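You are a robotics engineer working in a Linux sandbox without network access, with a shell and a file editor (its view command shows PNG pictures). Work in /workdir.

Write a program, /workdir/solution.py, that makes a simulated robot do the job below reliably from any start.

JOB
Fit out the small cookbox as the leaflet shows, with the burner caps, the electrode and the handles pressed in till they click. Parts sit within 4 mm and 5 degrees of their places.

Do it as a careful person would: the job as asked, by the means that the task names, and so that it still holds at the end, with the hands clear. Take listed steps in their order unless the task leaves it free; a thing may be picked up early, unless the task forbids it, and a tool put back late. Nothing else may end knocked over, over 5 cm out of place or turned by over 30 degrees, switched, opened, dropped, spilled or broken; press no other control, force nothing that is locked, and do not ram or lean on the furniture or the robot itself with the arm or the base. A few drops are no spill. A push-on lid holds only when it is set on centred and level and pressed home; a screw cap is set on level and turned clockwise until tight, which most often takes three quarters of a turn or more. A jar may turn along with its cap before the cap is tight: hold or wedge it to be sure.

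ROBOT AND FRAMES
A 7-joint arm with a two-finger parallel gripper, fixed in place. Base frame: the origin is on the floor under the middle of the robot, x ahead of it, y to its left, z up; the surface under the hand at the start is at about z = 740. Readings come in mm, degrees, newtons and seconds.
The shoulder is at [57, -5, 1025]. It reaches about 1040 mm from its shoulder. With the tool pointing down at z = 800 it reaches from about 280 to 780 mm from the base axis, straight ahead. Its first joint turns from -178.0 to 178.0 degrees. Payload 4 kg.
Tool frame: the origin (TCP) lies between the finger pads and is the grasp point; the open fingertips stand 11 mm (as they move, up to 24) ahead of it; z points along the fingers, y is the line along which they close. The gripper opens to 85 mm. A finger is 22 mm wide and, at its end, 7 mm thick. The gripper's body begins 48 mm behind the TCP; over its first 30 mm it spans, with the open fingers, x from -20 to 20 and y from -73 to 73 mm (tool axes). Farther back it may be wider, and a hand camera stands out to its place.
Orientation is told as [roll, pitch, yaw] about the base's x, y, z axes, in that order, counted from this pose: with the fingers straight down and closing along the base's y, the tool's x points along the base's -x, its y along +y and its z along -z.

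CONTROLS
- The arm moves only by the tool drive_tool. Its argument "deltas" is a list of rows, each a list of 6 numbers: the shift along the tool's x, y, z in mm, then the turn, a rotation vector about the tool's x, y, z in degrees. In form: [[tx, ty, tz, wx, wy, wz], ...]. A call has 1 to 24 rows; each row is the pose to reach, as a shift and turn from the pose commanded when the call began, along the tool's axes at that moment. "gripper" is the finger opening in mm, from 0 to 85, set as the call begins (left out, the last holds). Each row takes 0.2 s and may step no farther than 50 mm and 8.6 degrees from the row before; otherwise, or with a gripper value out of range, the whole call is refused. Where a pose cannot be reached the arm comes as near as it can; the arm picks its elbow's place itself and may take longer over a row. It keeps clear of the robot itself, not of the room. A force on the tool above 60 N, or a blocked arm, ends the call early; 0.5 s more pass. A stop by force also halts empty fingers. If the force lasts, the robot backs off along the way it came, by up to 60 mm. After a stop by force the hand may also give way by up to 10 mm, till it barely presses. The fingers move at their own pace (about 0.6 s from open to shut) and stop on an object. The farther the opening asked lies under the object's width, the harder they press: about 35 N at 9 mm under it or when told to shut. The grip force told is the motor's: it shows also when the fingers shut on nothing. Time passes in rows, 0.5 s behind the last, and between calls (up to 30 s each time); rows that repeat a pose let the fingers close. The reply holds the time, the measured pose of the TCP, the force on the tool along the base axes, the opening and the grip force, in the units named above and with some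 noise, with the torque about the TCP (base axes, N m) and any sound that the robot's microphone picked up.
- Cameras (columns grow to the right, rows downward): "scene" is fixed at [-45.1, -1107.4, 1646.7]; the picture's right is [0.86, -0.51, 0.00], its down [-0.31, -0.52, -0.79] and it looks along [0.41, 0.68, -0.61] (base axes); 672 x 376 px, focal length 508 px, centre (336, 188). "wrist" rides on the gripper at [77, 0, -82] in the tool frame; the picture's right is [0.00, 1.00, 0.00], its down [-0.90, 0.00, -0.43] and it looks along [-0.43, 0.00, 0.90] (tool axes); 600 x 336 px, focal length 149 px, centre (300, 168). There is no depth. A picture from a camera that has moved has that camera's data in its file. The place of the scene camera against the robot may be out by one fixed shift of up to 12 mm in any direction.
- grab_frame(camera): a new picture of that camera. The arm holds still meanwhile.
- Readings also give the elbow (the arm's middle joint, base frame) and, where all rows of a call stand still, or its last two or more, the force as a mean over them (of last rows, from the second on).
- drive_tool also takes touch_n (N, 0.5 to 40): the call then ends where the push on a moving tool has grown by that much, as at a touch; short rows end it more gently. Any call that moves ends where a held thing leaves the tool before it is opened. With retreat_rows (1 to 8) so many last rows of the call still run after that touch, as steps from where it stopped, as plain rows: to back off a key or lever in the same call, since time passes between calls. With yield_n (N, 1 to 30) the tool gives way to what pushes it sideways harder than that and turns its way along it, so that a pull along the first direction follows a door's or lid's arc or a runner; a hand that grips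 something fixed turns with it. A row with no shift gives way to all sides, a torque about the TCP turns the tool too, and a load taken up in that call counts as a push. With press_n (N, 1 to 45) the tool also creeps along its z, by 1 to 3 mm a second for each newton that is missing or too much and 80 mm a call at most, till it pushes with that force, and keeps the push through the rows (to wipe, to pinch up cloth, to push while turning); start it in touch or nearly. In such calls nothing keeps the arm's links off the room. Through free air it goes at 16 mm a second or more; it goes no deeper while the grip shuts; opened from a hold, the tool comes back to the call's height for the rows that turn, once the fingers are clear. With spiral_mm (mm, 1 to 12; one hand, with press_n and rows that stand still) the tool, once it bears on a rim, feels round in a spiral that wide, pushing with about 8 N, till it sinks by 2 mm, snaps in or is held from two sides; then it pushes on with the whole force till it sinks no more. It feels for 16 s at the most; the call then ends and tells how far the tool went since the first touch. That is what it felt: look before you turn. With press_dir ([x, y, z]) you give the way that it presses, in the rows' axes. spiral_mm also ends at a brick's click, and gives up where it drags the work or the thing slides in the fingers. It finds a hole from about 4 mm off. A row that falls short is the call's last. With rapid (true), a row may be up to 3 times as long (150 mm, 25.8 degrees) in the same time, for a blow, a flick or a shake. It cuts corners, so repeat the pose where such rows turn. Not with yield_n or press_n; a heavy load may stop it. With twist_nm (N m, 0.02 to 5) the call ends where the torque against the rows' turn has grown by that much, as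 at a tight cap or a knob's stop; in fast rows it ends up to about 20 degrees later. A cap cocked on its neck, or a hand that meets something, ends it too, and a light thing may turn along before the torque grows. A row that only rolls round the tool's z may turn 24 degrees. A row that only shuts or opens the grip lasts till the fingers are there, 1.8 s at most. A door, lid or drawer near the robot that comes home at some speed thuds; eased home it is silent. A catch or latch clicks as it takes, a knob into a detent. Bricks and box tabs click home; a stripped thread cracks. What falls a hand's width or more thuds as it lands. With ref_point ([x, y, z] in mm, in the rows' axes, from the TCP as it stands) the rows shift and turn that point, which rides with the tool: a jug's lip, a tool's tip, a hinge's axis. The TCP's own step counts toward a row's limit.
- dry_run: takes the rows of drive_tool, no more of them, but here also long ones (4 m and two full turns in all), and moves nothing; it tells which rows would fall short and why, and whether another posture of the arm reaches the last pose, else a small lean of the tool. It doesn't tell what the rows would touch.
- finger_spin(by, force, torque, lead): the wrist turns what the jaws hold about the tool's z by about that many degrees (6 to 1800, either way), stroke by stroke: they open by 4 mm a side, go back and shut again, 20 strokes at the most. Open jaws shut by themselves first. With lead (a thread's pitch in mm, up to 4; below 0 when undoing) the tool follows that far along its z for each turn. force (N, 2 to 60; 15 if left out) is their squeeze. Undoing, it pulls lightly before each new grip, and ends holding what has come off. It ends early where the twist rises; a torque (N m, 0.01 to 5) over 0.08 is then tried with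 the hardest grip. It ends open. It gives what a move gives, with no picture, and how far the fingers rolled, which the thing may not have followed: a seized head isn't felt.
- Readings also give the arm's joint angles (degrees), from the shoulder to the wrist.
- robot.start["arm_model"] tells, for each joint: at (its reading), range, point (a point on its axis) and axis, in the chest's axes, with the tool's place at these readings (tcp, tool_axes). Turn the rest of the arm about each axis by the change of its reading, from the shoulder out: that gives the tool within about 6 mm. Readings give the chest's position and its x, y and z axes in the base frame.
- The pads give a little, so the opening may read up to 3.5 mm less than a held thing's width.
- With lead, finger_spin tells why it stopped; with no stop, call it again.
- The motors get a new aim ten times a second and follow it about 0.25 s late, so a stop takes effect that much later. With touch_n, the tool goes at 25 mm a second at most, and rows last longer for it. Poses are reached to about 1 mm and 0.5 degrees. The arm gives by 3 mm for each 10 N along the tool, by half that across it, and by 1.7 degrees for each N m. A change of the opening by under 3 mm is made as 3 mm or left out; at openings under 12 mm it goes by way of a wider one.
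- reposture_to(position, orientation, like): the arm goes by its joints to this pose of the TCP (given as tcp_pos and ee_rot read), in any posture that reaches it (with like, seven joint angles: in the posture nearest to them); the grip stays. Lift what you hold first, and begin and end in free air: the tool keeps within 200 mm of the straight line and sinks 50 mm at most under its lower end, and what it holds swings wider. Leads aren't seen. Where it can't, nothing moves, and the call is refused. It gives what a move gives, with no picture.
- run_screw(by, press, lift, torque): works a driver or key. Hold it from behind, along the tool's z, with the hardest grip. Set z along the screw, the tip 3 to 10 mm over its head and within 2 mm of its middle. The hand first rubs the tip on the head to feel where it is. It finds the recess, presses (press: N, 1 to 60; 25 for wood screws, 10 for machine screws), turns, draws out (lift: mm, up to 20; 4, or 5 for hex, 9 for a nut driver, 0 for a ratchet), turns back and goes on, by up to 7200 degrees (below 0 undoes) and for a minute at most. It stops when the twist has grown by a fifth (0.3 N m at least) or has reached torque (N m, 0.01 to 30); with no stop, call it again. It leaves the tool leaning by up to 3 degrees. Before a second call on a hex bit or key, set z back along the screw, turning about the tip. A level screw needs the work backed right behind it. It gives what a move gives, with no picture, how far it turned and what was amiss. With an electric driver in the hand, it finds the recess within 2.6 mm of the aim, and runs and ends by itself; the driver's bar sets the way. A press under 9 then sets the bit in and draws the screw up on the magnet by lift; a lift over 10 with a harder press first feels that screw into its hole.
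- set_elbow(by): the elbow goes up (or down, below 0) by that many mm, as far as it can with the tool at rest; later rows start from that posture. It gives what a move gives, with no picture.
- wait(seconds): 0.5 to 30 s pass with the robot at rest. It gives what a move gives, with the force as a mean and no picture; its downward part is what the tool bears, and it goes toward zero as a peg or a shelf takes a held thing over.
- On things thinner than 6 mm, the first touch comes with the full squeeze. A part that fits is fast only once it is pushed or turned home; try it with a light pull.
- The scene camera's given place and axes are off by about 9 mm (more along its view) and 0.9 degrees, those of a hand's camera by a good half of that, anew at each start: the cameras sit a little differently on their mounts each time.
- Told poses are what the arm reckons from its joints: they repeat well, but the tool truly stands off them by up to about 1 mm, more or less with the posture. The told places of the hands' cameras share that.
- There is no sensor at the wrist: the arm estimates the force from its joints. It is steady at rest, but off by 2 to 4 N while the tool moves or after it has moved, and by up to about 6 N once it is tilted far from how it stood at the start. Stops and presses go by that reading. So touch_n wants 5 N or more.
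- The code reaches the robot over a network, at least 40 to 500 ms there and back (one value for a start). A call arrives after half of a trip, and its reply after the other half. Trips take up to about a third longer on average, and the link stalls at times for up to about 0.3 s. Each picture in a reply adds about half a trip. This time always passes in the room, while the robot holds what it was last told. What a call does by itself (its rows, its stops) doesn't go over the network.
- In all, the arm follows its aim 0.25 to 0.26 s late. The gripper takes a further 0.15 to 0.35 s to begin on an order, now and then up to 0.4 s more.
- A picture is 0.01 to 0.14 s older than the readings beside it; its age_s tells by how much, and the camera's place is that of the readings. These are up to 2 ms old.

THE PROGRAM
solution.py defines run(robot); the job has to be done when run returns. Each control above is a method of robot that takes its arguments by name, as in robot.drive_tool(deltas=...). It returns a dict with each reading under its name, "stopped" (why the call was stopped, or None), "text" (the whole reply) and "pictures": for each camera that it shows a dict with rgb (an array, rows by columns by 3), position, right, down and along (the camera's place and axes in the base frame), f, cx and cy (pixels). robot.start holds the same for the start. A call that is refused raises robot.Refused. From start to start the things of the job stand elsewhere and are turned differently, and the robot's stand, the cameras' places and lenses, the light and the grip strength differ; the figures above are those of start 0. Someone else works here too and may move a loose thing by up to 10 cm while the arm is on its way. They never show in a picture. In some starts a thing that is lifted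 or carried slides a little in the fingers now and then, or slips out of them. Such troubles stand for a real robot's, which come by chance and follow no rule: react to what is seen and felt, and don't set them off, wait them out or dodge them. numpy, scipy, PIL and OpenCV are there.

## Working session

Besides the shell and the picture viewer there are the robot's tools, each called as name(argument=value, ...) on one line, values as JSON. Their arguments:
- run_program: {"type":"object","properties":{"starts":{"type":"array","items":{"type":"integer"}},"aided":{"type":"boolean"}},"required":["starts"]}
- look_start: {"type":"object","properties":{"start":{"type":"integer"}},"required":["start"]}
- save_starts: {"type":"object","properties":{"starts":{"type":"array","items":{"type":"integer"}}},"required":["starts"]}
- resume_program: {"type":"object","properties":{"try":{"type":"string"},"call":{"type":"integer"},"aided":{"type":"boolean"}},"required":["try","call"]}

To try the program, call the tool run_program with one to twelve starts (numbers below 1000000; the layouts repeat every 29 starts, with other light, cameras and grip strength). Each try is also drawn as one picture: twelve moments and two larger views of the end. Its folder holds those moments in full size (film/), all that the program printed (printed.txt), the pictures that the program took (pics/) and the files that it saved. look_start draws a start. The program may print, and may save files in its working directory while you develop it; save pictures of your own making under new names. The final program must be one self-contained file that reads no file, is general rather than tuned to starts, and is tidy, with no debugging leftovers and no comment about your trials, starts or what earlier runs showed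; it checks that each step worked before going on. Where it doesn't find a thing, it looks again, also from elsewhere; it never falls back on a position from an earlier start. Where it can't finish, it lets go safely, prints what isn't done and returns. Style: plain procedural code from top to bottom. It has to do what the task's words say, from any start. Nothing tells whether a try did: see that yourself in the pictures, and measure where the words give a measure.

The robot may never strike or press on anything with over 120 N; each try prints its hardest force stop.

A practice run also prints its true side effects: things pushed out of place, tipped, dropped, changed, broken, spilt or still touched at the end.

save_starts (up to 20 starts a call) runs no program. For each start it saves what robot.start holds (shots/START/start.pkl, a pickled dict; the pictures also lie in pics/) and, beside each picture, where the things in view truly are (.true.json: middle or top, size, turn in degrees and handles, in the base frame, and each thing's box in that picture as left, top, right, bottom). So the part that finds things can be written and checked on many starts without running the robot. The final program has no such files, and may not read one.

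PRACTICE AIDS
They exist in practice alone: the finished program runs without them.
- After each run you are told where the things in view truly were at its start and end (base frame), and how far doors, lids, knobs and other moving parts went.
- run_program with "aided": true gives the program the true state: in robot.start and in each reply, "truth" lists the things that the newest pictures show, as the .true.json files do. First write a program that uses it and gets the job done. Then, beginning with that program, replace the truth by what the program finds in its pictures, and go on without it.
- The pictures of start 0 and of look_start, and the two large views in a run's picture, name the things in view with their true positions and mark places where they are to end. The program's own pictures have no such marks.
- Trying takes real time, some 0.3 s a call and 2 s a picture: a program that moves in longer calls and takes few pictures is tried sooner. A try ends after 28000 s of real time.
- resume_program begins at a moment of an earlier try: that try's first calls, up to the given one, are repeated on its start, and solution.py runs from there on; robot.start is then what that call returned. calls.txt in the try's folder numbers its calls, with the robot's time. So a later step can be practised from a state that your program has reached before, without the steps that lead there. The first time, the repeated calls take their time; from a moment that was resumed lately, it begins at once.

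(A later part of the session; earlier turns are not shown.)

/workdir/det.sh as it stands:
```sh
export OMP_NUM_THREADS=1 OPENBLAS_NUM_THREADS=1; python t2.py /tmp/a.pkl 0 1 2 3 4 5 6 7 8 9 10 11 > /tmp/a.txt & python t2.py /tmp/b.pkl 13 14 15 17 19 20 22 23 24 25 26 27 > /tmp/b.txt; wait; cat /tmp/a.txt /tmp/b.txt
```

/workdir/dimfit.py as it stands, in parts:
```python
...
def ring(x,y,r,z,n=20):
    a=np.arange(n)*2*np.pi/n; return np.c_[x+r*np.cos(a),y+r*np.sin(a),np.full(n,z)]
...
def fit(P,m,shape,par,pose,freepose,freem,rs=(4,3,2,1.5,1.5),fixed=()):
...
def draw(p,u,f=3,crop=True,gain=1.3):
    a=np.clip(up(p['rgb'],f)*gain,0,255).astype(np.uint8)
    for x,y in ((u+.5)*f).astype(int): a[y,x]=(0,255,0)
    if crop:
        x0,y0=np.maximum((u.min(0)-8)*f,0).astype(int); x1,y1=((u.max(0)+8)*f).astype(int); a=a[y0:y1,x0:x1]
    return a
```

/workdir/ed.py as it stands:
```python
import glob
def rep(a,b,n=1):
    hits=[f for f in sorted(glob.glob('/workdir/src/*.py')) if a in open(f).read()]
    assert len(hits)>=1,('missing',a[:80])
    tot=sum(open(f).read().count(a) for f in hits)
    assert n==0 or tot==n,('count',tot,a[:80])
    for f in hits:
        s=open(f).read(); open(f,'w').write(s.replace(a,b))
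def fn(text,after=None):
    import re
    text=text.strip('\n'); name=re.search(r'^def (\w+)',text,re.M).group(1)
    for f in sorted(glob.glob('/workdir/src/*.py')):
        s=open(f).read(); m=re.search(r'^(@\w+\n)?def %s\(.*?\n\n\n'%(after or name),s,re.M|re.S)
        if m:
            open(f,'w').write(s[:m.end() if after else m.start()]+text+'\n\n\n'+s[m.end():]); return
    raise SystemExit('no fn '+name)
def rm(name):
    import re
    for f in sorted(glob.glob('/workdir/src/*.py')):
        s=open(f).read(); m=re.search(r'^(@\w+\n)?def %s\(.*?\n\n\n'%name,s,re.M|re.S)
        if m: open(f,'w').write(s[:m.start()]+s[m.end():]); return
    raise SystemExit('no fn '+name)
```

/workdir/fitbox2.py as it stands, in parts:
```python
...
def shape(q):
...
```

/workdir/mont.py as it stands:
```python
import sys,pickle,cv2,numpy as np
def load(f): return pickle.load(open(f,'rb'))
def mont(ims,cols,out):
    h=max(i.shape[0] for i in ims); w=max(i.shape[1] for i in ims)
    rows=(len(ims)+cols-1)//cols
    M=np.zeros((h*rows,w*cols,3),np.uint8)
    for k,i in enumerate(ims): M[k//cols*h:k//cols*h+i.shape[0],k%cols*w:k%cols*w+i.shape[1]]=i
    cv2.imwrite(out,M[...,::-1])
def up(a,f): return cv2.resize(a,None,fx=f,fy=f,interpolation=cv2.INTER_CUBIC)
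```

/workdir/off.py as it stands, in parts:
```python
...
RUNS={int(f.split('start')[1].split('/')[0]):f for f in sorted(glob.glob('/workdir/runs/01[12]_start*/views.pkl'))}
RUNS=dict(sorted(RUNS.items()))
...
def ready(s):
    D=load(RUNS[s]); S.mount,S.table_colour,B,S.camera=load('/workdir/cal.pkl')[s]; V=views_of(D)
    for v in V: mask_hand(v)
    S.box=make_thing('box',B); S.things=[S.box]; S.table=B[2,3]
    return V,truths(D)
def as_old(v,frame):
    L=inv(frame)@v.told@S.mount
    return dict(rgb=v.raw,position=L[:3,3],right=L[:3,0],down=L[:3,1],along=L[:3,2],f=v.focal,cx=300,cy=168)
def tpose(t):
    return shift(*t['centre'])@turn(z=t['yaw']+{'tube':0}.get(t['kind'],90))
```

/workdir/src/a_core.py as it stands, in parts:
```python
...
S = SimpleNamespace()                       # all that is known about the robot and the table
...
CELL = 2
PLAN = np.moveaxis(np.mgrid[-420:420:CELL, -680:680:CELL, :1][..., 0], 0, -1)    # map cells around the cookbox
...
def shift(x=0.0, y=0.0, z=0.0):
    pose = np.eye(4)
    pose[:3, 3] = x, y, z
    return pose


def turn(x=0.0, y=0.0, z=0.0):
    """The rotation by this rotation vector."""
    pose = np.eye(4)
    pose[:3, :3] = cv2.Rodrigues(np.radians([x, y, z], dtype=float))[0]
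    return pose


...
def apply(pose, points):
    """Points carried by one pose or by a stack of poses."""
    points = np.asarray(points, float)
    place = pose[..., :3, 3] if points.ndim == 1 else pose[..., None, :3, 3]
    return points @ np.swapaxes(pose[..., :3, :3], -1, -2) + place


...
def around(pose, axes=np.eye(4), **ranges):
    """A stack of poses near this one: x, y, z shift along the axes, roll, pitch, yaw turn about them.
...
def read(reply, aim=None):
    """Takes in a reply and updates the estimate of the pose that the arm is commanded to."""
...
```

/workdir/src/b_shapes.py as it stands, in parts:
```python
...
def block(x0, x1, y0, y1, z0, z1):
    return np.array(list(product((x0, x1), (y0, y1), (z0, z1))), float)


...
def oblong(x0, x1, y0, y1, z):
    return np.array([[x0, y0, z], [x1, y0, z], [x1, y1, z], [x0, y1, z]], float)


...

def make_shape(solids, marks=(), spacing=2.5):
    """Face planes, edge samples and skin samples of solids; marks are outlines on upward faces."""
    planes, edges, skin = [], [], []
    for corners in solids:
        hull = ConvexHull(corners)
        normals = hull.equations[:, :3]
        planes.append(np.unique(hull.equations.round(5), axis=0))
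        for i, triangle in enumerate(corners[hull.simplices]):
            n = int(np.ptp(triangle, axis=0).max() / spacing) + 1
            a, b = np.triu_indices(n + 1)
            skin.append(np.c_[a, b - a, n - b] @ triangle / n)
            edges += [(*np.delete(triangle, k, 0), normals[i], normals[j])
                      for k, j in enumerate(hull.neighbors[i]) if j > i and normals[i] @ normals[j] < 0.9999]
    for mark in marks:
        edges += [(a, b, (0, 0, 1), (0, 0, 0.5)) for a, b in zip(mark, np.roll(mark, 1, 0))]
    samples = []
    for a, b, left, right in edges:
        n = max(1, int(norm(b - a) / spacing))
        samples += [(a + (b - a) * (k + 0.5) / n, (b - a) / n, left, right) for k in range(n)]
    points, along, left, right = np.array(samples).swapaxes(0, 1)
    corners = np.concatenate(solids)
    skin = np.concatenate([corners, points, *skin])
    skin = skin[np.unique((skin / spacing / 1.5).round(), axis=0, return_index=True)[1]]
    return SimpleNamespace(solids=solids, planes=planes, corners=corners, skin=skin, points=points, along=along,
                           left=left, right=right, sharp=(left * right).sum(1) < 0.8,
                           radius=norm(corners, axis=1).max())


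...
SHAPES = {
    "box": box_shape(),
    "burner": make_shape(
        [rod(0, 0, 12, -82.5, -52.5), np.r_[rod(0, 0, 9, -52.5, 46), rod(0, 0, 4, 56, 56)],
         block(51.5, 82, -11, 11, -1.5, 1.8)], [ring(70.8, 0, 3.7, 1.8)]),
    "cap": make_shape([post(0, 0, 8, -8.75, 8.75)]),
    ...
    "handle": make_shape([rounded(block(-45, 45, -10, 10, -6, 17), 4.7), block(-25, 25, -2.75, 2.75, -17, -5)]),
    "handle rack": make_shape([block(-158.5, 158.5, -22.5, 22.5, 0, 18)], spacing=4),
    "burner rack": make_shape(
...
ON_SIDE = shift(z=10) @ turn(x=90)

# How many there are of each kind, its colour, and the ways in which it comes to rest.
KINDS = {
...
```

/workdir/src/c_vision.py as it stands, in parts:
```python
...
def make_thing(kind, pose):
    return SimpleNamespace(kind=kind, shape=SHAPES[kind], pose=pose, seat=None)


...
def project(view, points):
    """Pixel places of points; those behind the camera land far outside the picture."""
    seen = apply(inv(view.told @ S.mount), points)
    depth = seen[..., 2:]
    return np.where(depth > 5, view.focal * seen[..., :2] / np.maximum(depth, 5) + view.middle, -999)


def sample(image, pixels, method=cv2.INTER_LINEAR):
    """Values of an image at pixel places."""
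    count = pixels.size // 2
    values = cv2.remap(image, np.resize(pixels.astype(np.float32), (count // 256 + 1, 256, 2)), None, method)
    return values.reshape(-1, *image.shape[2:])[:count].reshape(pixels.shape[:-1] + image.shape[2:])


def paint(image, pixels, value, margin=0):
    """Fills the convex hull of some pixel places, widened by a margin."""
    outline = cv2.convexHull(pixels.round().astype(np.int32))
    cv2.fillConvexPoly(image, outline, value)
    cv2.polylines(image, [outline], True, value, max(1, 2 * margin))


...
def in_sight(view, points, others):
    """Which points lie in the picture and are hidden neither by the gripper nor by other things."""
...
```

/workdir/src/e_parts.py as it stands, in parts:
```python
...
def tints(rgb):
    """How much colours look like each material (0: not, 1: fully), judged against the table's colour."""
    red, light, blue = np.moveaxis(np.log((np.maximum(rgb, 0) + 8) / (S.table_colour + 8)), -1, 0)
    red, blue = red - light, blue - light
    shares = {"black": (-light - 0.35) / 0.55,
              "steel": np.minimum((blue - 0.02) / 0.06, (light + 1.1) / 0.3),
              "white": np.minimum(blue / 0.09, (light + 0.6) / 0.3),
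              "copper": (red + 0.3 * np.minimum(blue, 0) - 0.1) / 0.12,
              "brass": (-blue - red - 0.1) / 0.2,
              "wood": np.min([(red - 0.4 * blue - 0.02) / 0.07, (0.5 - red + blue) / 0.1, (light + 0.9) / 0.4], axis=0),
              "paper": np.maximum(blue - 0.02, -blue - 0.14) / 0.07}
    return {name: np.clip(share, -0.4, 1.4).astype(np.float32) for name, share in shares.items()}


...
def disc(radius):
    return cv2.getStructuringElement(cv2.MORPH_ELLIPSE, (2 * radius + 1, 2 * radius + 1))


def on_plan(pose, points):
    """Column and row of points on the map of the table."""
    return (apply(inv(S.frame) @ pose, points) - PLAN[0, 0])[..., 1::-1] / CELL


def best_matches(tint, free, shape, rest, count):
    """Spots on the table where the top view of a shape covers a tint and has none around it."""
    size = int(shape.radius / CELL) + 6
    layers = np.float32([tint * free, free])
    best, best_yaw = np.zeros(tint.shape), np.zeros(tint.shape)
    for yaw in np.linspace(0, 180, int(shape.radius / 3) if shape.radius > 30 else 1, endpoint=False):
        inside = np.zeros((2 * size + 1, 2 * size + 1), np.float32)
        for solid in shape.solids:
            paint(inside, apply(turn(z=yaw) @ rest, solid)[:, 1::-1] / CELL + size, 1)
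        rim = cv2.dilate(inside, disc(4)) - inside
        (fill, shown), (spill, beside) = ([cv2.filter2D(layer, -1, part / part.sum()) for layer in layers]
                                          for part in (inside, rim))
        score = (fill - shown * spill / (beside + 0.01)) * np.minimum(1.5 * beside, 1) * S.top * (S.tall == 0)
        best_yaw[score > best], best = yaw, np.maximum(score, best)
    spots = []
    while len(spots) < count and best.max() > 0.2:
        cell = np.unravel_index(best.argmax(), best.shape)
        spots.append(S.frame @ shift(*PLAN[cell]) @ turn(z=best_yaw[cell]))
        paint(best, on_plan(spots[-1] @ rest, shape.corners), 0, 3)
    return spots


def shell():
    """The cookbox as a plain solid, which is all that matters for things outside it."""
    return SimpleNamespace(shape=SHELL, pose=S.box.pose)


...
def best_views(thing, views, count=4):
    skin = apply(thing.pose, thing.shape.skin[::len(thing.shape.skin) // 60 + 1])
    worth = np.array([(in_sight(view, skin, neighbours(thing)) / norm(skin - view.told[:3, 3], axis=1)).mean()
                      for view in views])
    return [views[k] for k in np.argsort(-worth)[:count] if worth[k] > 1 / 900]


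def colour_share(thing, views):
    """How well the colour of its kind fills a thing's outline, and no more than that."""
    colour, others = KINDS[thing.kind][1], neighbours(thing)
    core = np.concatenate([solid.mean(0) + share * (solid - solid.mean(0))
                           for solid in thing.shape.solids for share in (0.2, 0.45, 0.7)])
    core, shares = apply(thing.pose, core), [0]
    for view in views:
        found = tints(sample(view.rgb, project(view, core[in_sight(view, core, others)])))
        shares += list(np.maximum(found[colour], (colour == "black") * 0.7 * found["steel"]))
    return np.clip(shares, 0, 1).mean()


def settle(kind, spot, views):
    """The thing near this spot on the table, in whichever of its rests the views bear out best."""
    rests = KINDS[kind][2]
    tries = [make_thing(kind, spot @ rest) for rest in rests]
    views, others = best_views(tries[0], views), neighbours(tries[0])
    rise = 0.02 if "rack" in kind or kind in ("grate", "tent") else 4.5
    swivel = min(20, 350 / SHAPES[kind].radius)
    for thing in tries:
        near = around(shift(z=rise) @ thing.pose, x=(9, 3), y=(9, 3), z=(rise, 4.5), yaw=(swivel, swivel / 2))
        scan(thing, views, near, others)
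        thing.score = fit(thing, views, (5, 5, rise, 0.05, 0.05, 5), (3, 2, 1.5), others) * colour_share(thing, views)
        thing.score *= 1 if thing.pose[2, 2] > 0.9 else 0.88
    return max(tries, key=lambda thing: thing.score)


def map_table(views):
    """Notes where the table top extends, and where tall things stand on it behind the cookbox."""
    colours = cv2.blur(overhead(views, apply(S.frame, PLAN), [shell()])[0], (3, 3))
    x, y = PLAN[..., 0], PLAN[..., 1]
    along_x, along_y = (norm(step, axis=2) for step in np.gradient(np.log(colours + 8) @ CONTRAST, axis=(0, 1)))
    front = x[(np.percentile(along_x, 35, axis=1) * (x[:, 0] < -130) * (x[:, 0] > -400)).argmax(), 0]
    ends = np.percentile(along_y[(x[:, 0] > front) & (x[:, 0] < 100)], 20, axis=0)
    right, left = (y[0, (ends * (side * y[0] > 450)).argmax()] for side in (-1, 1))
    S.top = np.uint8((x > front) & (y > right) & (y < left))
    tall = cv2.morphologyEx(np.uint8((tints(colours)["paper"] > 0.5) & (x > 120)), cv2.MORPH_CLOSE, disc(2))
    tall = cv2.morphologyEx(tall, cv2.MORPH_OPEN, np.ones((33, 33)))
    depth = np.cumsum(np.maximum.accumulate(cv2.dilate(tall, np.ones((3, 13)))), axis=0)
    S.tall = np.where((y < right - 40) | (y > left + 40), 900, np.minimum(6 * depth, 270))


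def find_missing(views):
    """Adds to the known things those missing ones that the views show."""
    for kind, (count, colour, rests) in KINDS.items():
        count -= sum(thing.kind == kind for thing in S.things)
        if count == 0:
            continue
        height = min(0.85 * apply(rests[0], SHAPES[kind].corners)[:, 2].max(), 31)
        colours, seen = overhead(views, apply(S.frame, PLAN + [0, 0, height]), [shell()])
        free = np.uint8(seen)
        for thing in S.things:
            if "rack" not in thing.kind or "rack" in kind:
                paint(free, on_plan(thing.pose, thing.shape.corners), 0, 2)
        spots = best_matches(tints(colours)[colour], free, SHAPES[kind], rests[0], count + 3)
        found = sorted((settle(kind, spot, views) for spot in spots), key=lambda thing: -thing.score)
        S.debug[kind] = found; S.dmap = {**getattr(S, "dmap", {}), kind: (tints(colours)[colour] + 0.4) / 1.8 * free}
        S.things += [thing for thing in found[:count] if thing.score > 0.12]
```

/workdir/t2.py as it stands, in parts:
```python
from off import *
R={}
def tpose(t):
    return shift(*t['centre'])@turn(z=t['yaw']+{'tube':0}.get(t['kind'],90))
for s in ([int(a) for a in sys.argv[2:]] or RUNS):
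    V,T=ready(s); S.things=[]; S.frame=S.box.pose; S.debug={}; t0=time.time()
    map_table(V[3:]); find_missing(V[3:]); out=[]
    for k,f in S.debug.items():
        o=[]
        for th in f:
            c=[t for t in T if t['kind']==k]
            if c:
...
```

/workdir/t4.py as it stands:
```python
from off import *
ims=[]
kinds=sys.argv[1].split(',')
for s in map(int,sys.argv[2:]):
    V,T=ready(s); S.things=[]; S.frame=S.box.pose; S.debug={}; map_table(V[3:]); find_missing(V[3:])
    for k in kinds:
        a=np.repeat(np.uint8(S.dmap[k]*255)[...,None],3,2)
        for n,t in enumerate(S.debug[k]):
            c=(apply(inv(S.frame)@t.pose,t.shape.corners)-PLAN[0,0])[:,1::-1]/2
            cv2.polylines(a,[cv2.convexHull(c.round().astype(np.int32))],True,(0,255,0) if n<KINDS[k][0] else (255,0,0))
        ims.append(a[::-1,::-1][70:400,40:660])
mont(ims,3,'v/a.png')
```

View /workdir/v/a.png

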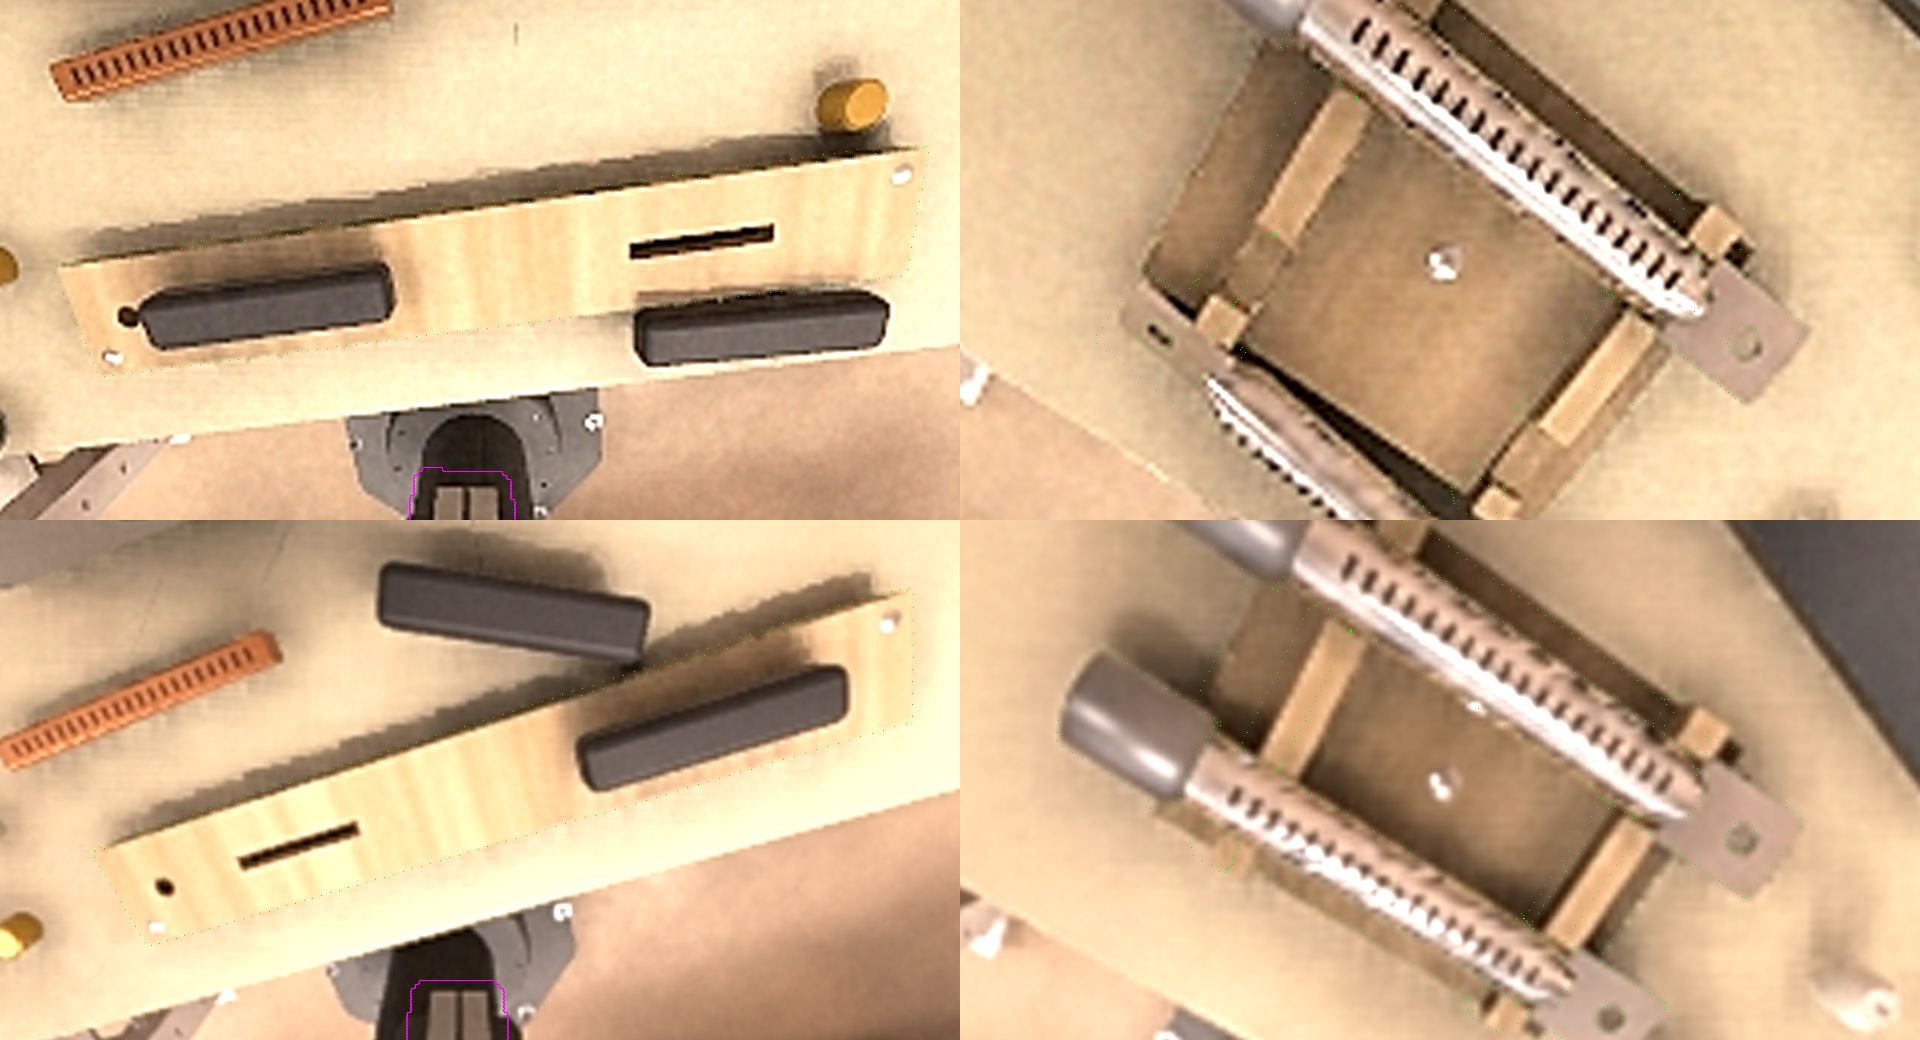

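```bash
cd /workdir && python t4.py electrode 1 2 3 6 7 15 17 23 27
```

```text
(no output)
```

View /workdir/v/a.png

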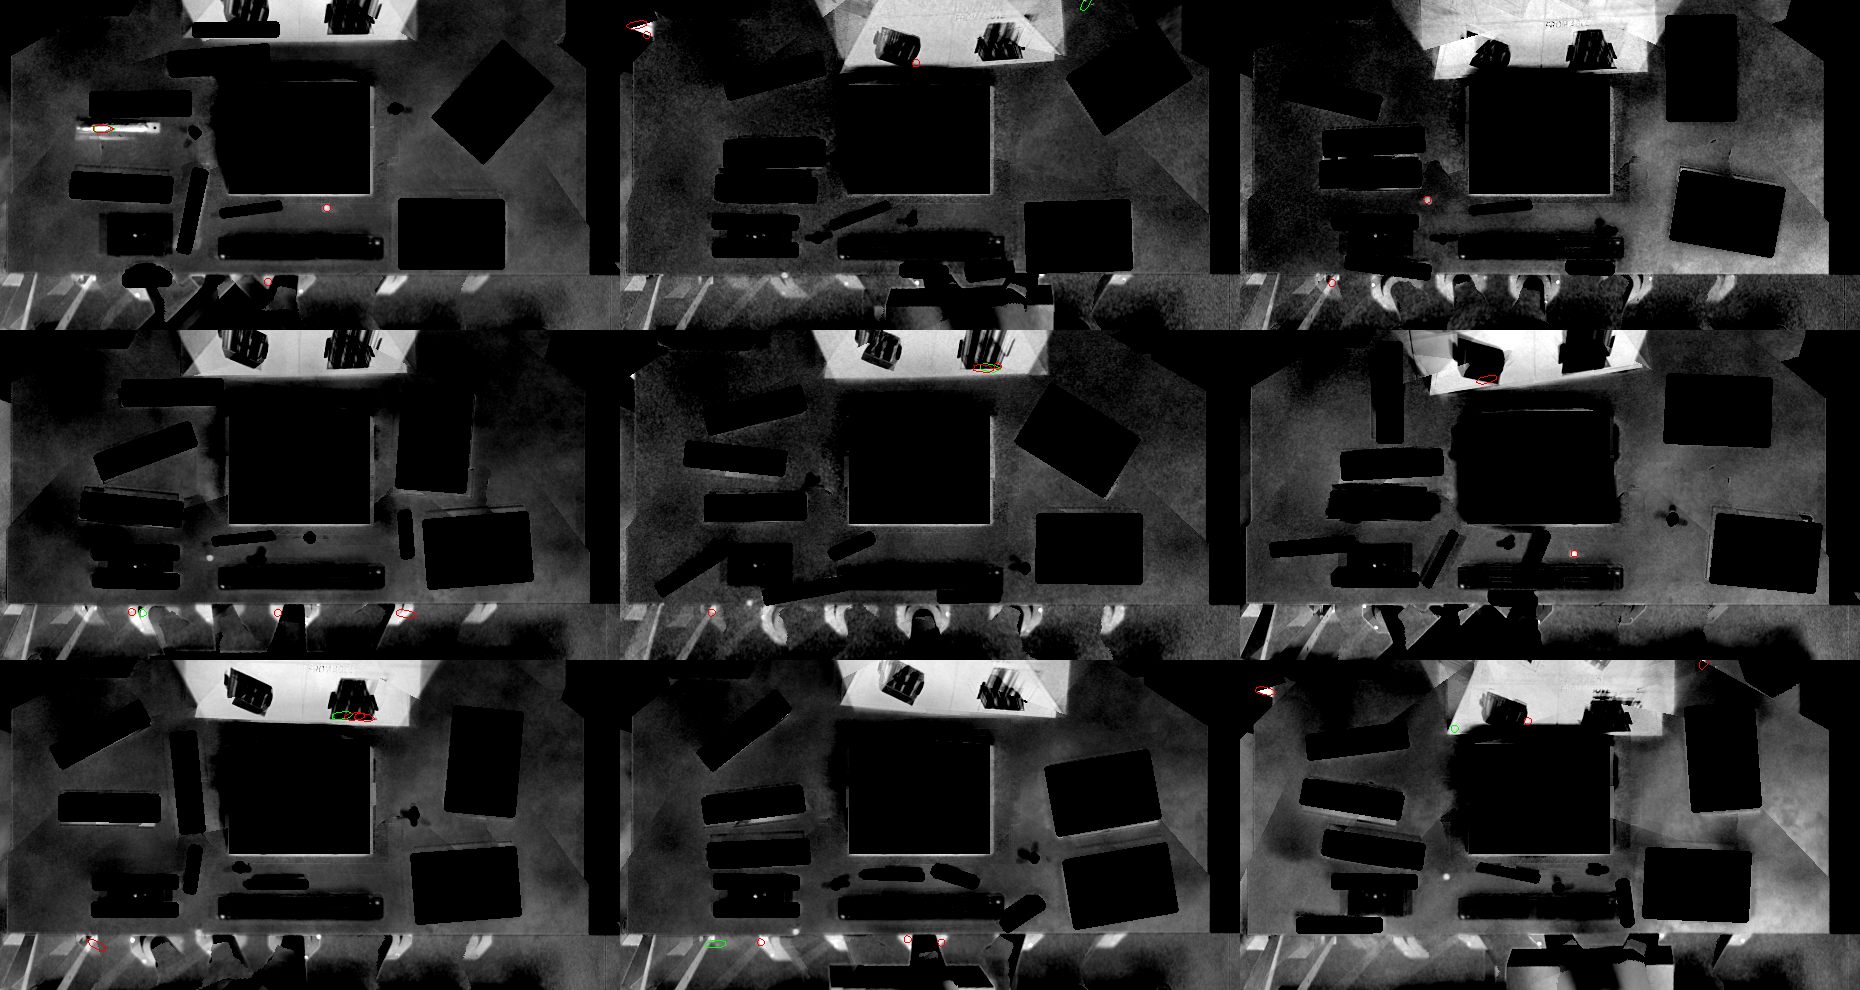

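```bash
cd /workdir && python - <<'E'
from ed import *
fn('''
def overhead(views, height):
    """The map of the table at some height, as each cell's three best views show it, and where it is seen."""
    points = apply(S.frame, PLAN + [0, 0, height])
    coarse = points[1::2, 1::2].reshape(-1, 3)
    weights = np.zeros((len(views) + 2, len(coarse)))
    for view, weight in zip(views, weights):
        ways = view.told[:3, 3] - coarse
        weight += ways[:, 2] / (ways * ways).sum(1)
        weight[weight < 1 / 700] = 0
        weight[weight > 0] *= in_sight(view, coarse[weight > 0], [shell()])
    order = np.argsort(-weights, axis=0)[:3]
    weights = np.take_along_axis(weights, order, 0)
    order = np.where(weights[0] > 0, np.where(weights > 0.45 * weights[0], order, order[0]), -1)
    order = order.reshape(3, len(points) // 2, -1).repeat(2, 1).repeat(2, 2)
    colours = np.full((3, *points.shape), S.table_colour, np.float32)
    for k, view in enumerate(views):
        cells = np.nonzero(order == k)
        colours[cells] = sample(view.rgb, project(view, points[cells[1:]]))
    return colours, order[0] >= 0
''')
rep('overhead(views, apply(S.frame, PLAN), [shell()])[0], (3, 3))','overhead(views, 0)[0].mean(0), (3, 3))')
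rep('''    count = pixels.size // 2
''','''    count = pixels.size // 2
''')
fn('''
def find_missing(views):
    """Adds to the known things those missing ones that the views show."""
    maps = cache(lambda height: overhead(views, height))
    for kind, facts in KINDS.items():
        count = facts.count - sum(thing.kind == kind for thing in S.things)
        if count == 0:
            continue
        colours, seen = maps(facts.height)
        free, found = np.uint8(seen), []
        for thing in S.things:
            if "rack" not in thing.kind or "rack" in kind:
                paint(free, on_plan(thing.pose, thing.shape.corners), 0, 0 if "rack" in kind else 2)
        tint = np.sort(tints(colours)[facts.colour], axis=0)[:2].mean(0)
        for spot in best_matches(tint, free, kind, count + 7):
            if sum(thing.score > facts.sure for thing in found) < count:
                found.append(settle(kind, spot, views))
        found.sort(key=lambda thing: -thing.score)
        S.debug[kind] = found; S.dmap = {**getattr(S, "dmap", {}), kind: (tint + 0.4) / 1.8 * free}
        S.things += [thing for thing in found[:count] if thing.score > facts.sure / 3]
''')
rep('''def best_matches(tint, free, shape, rest, count):''','''def best_matches(tint, free, kind, count):''')
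rep('''    size = int(shape.radius / CELL) + 6
''','''    shape, rest = SHAPES[kind], KINDS[kind].rests[0]
    room = S.top & cv2.erode(np.uint8(S.tall == 0), disc(3 + KINDS[kind].height // 2))
    size = int(shape.radius / CELL) + 6
''')
rep('* S.top * (S.tall == 0)','* room')
rep('KINDS[thing.kind][1]','KINDS[thing.kind].colour')
rep('''    rests = KINDS[kind][2]
    tries = [make_thing(kind, spot @ rest) for rest in rests]''','''    tries = [make_thing(kind, spot @ rest) for rest in KINDS[kind].rests]''')
rep('''        near = around(shift(z=rise) @ thing.pose, x=(9, 3), y=(9, 3),''','''        near = around(shift(z=rise) @ thing.pose, spot, x=(15, 3), y=(9, 3),''')
s=open('src/b_shapes.py').read()
s=s[:s.index('# How many there')]+'''# For each kind: how many there are, their colour and the height at which it shows best,
# the score from which a fit is beyond doubt, and the ways in which they come to rest.
KINDS = {kind: SimpleNamespace(count=count, colour=colour, height=height, sure=sure, rests=rests)
         for kind, count, colour, height, sure, rests in (
    ("grate", 2, "black", 6, 0.36, [shift(z=5)]),
    ("tent", 3, "black", 6, 0.4, [shift(z=12.4), shift(z=9) @ turn(x=135), shift(z=9) @ turn(x=-135)]),
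    ("burner", 2, "steel", 15, 0.3, [shift(z=10.5) @ turn(z=yaw) @ turn(y=0.8) for yaw in (0, 180)]),
    ("handle", 2, "black", 15, 0.5, [shift(z=17), ON_SIDE, turn(z=180) @ ON_SIDE, shift(z=17) @ turn(x=180)]),
    ("tube", 1, "copper", 6, 0.35, [shift(z=7)]),
    ("cap", 2, "brass", 15, 0.3, [shift(z=8.75)] + [shift(z=-2) @ turn(z=yaw) @ ON_SIDE for yaw in range(0, 180, 45)]),
    ("handle rack", 1, "wood", 15, 0.25, [shift()]),
    ("burner rack", 1, "wood", 6, 0.15, [shift()]),
    ("electrode", 1, "white", 30, 0.3,
     [shift(z=20)] + [shift(z=-3) @ turn(z=yaw) @ ON_SIDE for yaw in range(0, 360, 45)]))}


'''
open('src/b_shapes.py','w').write(s)
rep('''make_shape([block(-158.5, 158.5, -22.5, 22.5, 0, 18)], spacing=4),''','''make_shape(
        [block(-158.5, 158.5, -22.5, 22.5, 0, 18)], [oblong(s * 53.5, s * 105.5, -3, 3, 18) for s in (1, -1)], 4),''')
rep('"wood": np.min([(red - 0.4 * blue - 0.02) / 0.07, (0.5 - red + blue) / 0.1, (light + 0.9) / 0.4], axis=0)','"wood": np.minimum((red - 0.3 * blue) / 0.08, (0.7 - red + blue) / 0.1)')
E
sed -i 's/KINDS\[k\]\[0\]/KINDS[k].count/' t2.py t4.py; bash det.sh
```

```text
0 gr 54,54 | te 60,56,44 | bu 35[5,1],31 | ha 64,64 | tu 60 | ca 66,63 | haR 19[10,0],x9 | buR x10,10[20,0] | el 20,x6 18s
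1 gr 54,52 | te 63,61,32,x25 | bu 41,37 | ha 57,51 | tu 57 | ca 59,59[3,0] | haR 41 | buR 20 | el 23,x6 17s
2 gr 64,63 | te 64,56,50 | bu 39,32 | ha 70,67 | tu 63 | ca 77,72 | haR 66 | buR 28[3,0] | el 24,x9 16s
3 gr 73,68 | te 61,59,41 | bu 43[4,1],30 | ha 71,69 | tu 64 | ca 76,73 | haR 16[3,0],12[21,0] | buR 22[22,0] | el 35 13s
4 gr 38,29,x10 | te 59,54,32,x21 | bu 39,31 | ha 57,57 | tu 11[6,7],6[6,17] | ca 56,48 | haR 41,x14 | buR x7,x5 | el x11,11 19s
5 gr 53,53 | te 51,49,45 | bu 45,32[4,1] | ha 56,51[2,17] | tu 62 | ca 67[3,0],64[3,0] | haR 42 | buR 24[3,0],x2 | el 17,x3 18s
6 gr 70,62 | te 55,50,49 | bu 40[4,1],32 | ha 76,75 | tu 51 | ca 64,60 | haR 48 | buR 11[21,0],x9 | el 23,x14 19s
7 gr 56,55 | te 58[3,0],51,48[3,0] | bu 36[4,2],28[3,2],x11 | ha 73,64,x34 | tu 32 | ca 68[3,0],67 | haR 52 | buR 22 | el x31,27 15s
8 gr 65,63 | te 63,59,46 | bu 41,41[3,1] | ha 71,69 | tu 69 | ca 75,75 | haR 29[12,0] | buR 15[24,0] | el 30 14s
9 gr 65,62 | te 65,63,46 | bu 43[4,1],31 | ha 73,70 | tu 65 | ca 78,72 | haR 33[10,0] | buR x13,11[21,0] | el 20,x8 20s
10 gr 69,63 | te 63,58,56 | bu 50,43 | ha 67,50,17[22,34] | tu 26,x8 | ca 73,71 | haR 59 | buR x12,x8 | el 26,x8 19s
11 gr 62,60 | te 54,47,44[3,1] | bu 44,38[3,1] | ha 61,54[2,33] | tu 73 | ca 68[3,0],67[3,0] | haR 47[17,0] | buR 11[10,0],x3 | el 15,x7 18s
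13 gr 61,58 | te 59,58,42 | bu 40,32[4,1] | ha 60,47[1,13],x18 | tu 64 | ca 69,57[3,0] | haR 44 | buR 11[12,0],x3 | el 11[6,0],x9 20s
14 gr 52,48 | te 70,59,36,x20 | bu 33[1,178],32 | ha 68,61 | tu 56 | ca 63,62 | haR 54 | buR 7[21,0],5[22,0] | el 27,x9 18s
15 gr 68,63 | te 64,51[3,0],49[3,0] | bu 52[4,1],37 | ha 68,59 | tu 82 | ca 68,51 | haR 53 | buR 16[12,0] | el 34 13s
17 gr 62,59 | te 67,48,47 | bu 49[5,1],40[5,1] | ha 65,64 | tu 67 | ca 67[3,0],67[3,0] | haR 39,x19 | buR 8[17,0],x7 | el 23,x8 16s
19 gr 60,53 | te 71,61,46 | bu 43,39 | ha 68,55[1,3] | tu 61 | ca 68,66 | haR 59,x14 | buR x8,x8 | el 30 13s
20 gr 62,59 | te 59,58,x17,x15 | bu 47[4,1],36 | ha 76,x46,42[3,3] | tu 59 | ca 71,69 | haR 48 | buR 26,x8 | el 24,x11 19s
22 gr 66,64 | te 67,50,x28,28[9,4] | bu 52,x17,x12 | ha 74,68 | tu 74 | ca 77,71 | haR 54 | buR x9,x7 | el 40,x3 17s
23 gr 54,50 | te 61,47,39,x18 | bu 44[9,1],37 | ha 68,50[2,23] | tu 69 | ca 69,61 | haR 51 | buR 30[6,0],x2 | el 21,x8 20s
24 gr 61,61 | te 61,50,47 | bu 51,41[4,1] | ha 68,66 | tu 67 | ca 70,66 | haR 18[9,0],x6 | buR 9[23,0],8[25,0] | el 29,x8 20s
25 gr 57,57 | te 56,55,45 | bu 52,36 | ha 65,62 | tu 71 | ca 69,64 | haR 27[9,0],x9 | buR 25[3,0] | el 34 15s
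26 gr 68,64 | te 66,60,30[14,0],x28 | bu 41,39[3,1] | ha 71,46,x27 | tu 71 | ca 72,69 | haR 21[9,0],x14 | buR 13[22,0],x8 | el 32 19s
27 gr 59,55 | te 58,48,44 | bu 43,35 | ha 65,54 | tu 68 | ca 65 | haR 49,x17 | buR 10[19,0],x5 | el 25,x8 18s
```

```bash
cd /workdir && python - <<'E'
from off import *
import dimfit
R={**load('/tmp/a.pkl'),**load('/tmp/b.pkl')}
P=[];Q=[];H=[]
for s in RUNS:
    V,T=ready(s); B=S.box.pose
    for k,p in R[s]:
        if k=='burner':
            t=min(T,key=lambda t:norm(t['centre']-p[:3,3])); print(s,t['centre'][2],(inv(tpose(t))@p)[:3,3],end=' | ')
            if t.get('tilt',0)<2 and t['kind']=='burner' and t['centre'][2]==759 and s not in(4,5):
                S.things=[]; Q+=[as_old(v,tpose(t)) for v in best_views(make_thing('burner',tpose(t)),V[9:],2)]
    if s in(1,7,25,15): P+=[as_old(v,B@shift(-193.3,326,0)@turn(z=90)) for v in (V[14],V[16],V[17],V[18],V[9])]
    if s in(2,4,10,11): H+=[as_old(v,B@shift(-223,0,0)@turn(z=90)) for v in (V[4],V[8],V[10],V[18],V[9])]
print()
def br(q):
    o=SimpleNamespace(**q)
    return [block(-o.x,o.x,-o.y,o.y,0,o.z)]+[block(s*o.c0,s*o.c1,-o.y,o.y,o.z,o.b) for s in(1,-1)]+[block(s*o.c0,s*o.c1,*y,o.z,o.h) for s in(1,-1) for y in((-o.t2,-o.t1),(-o.t0,o.t0),(o.t1,o.t2))],[]
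q,pose,m,O=dimfit.fit(P[:15],np.zeros(6),br,dict(x=63,y=44.5,z=4.5,c0=37,c1=47,b=10,h=19.5,t0=17.5,t1=36.5,t2=46),np.zeros(6),[3,3]+[1e-5]*4,[1e-5]*6,rs=(3,2,2,1.5,1.5))
def hr(q):
    o=SimpleNamespace(**q); return [block(-o.x,o.x,-o.y,o.y,0,o.z)],[(oblong(o.a,o.b,-o.w,o.w,o.z),(0,0,1)),(oblong(o.c,o.d,-o.w,o.w,o.z),(0,0,1))]
dimfit.fit(H,np.zeros(6),hr,dict(x=158.5,y=22.5,z=18,a=51.5,b=103.5,c=-55.5,d=-107.5,w=3),np.zeros(6),[3,3]+[1e-5]*4,[1e-5]*6,rs=(3,2,2,1.5,1.5))
def bu(q):
    o=SimpleNamespace(**q); return [rod(0,0,o.R,o.x0,o.x1),rod(0,0,o.r,o.x1,o.x2),np.r_[rod(0,0,o.r,o.x2,o.x2)[:20],rod(0,0,o.r3,o.x3,o.x3)[:20]],block(o.x4,o.x5,-o.w,o.w,-1.5,1.5)],[(ring(o.hx,0,o.hr,1.5),(0,0,1))]
q,pose,m,O2=dimfit.fit(Q,np.zeros(6),bu,dict(R=12,r=9,x0=-82.5,x1=-52.5,x2=46,x3=56,r3=4,x4=51.5,x5=82,w=11,hx=70.8,hr=3.7),np.zeros(6),[1e-5,1,1,1e-5,1,1e-5],[1e-5]*6,rs=(3,2,2,1.5,1.5))
mont([dimfit.draw(*O[k],f=6) for k in (2,7,12)]+[dimfit.draw(*O2[k],f=5)[:500,:640] for k in (2,7,12)],3,'v/a.png')
E
```

```text
0 754.0 [ 0.41 -0.22 -4.76] | 0 759.0 [ 1.41  0.36 -1.09] | 1 750.0 [ 0.96 -0.07 -1.15] | 1 750.0 [ 0.22  0.8  -0.22] | 2 759.0 [ 0.15  0.4  -1.5 ] | 2 759.0 [ 0.19  1.55 -0.43] | 3 759.0 [ 0.62  0.05 -4.1 ] | 3 751.0 [-1.01  0.31 -0.69] | 4 759.0 [ 0.82  0.54 -1.2 ] | 4 759.0 [1.27 1.87 0.45] | 5 759.0 [0.68 0.5  0.04] | 5 759.0 [-0.09  0.59 -3.6 ] | 6 759.0 [-0.76  0.74 -3.73] | 6 759.0 [ 0.89  1.27 -0.92] | 7 756.0 [0.99 1.42 3.33] | 7 752.0 [ 0.18  0.67 -2.89] | 8 750.0 [ 0.7   0.14 -1.43] | 8 759.0 [ 0.25  0.52 -3.28] | 9 759.0 [-0.17 -0.35 -3.88] | 9 759.0 [ 0.84  0.16 -0.9 ] | 10 759.0 [ 0.3   0.12 -1.42] | 10 759.0 [ 0.55  0.2  -0.82] | 11 759.0 [ 0.45  0.17 -0.07] | 11 759.0 [ 0.04  0.11 -3.23] | 13 759.0 [0.27 0.99 0.25] | 13 759.0 [-0.55  1.18 -3.87] | 14 759.0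 [ 0.06 -1.25  0.58] | 14 759.0 [0.92 1.44 0.83] | 15 759.0 [ 0.82  0.42 -3.75] | 15 752.0 [-0.55 -1.03 -1.39] | 17 759.0 [-0.35 -0.85 -5.33] | 17 759.0 [ 0.12  0.39 -4.59] | 19 759.0 [-0.85 -0.84 -1.07] | 19 759.0 [-0.68 -0.59  0.02] | 20 759.0 [-0.17 -0.31 -4.17] | 20 759.0 [ 1.42  0.28 -0.61] | 22 759.0 [2.09 0.75 0.78] | 22 759.0 [-35.91   0.76  -1.55] | 23 759.0 [-6.9  -1.02 -5.15] | 23 759.0 [0.85 1.13 0.45] | 24 759.0 [ 0.15  0.54 -0.67] | 24 759.0 [ 0.1   0.11 -3.99] | 25 750.0 [ 0.11 -0.2   0.25] | 25 751.0 [ 0.45 -0.45 -0.03] | 26 750.0 [ 1.53  0.85 -0.69] | 26 759.0 [-0.74  0.51 -2.75] | 27 750.0 [0.2  0.25 2.07] | 27 759.0 [ 0.74 -0.02  0.21] | 
x=60.7(0.1) y=45.6(0.1) z=4.2(0.1) c0=38.0(0.1) c1=44.6(0.1) b=13.4(0.2) h=20.9(0.2) t0=17.3(0.1) t1=36.3(0.1) t2=45.6(0.1)
pose [-2.63 -0.93  0.    0.    0.    0.  ] m [0. 0. 0. 0. 0. 0.] med 0.403
x=158.0(0.1) y=22.3(0.0) z=17.2(0.1) a=51.4(0.4) b=103.7(0.4) c=-55.7(0.4) d=-107.8(0.4) w=2.8(0.1)
pose [0.08 0.33 0.   0.   0.   0.  ] m [0. 0. 0. 0. 0. 0.] med 0.193
R=10.5(0.1) r=7.9(0.0) x0=-82.5(0.1) x1=-51.6(0.1) x2=46.2(0.1) x3=57.0(0.2) r3=1.7(0.4) x4=52.8(0.1) x5=82.4(0.2) w=10.1(0.1) hx=71.6(0.1) hr=3.3(0.1)
pose [ 0.    1.28 -0.48  0.   -1.28  0.  ] m [0. 0. 0. 0. 0. 0.] med 0.424
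```

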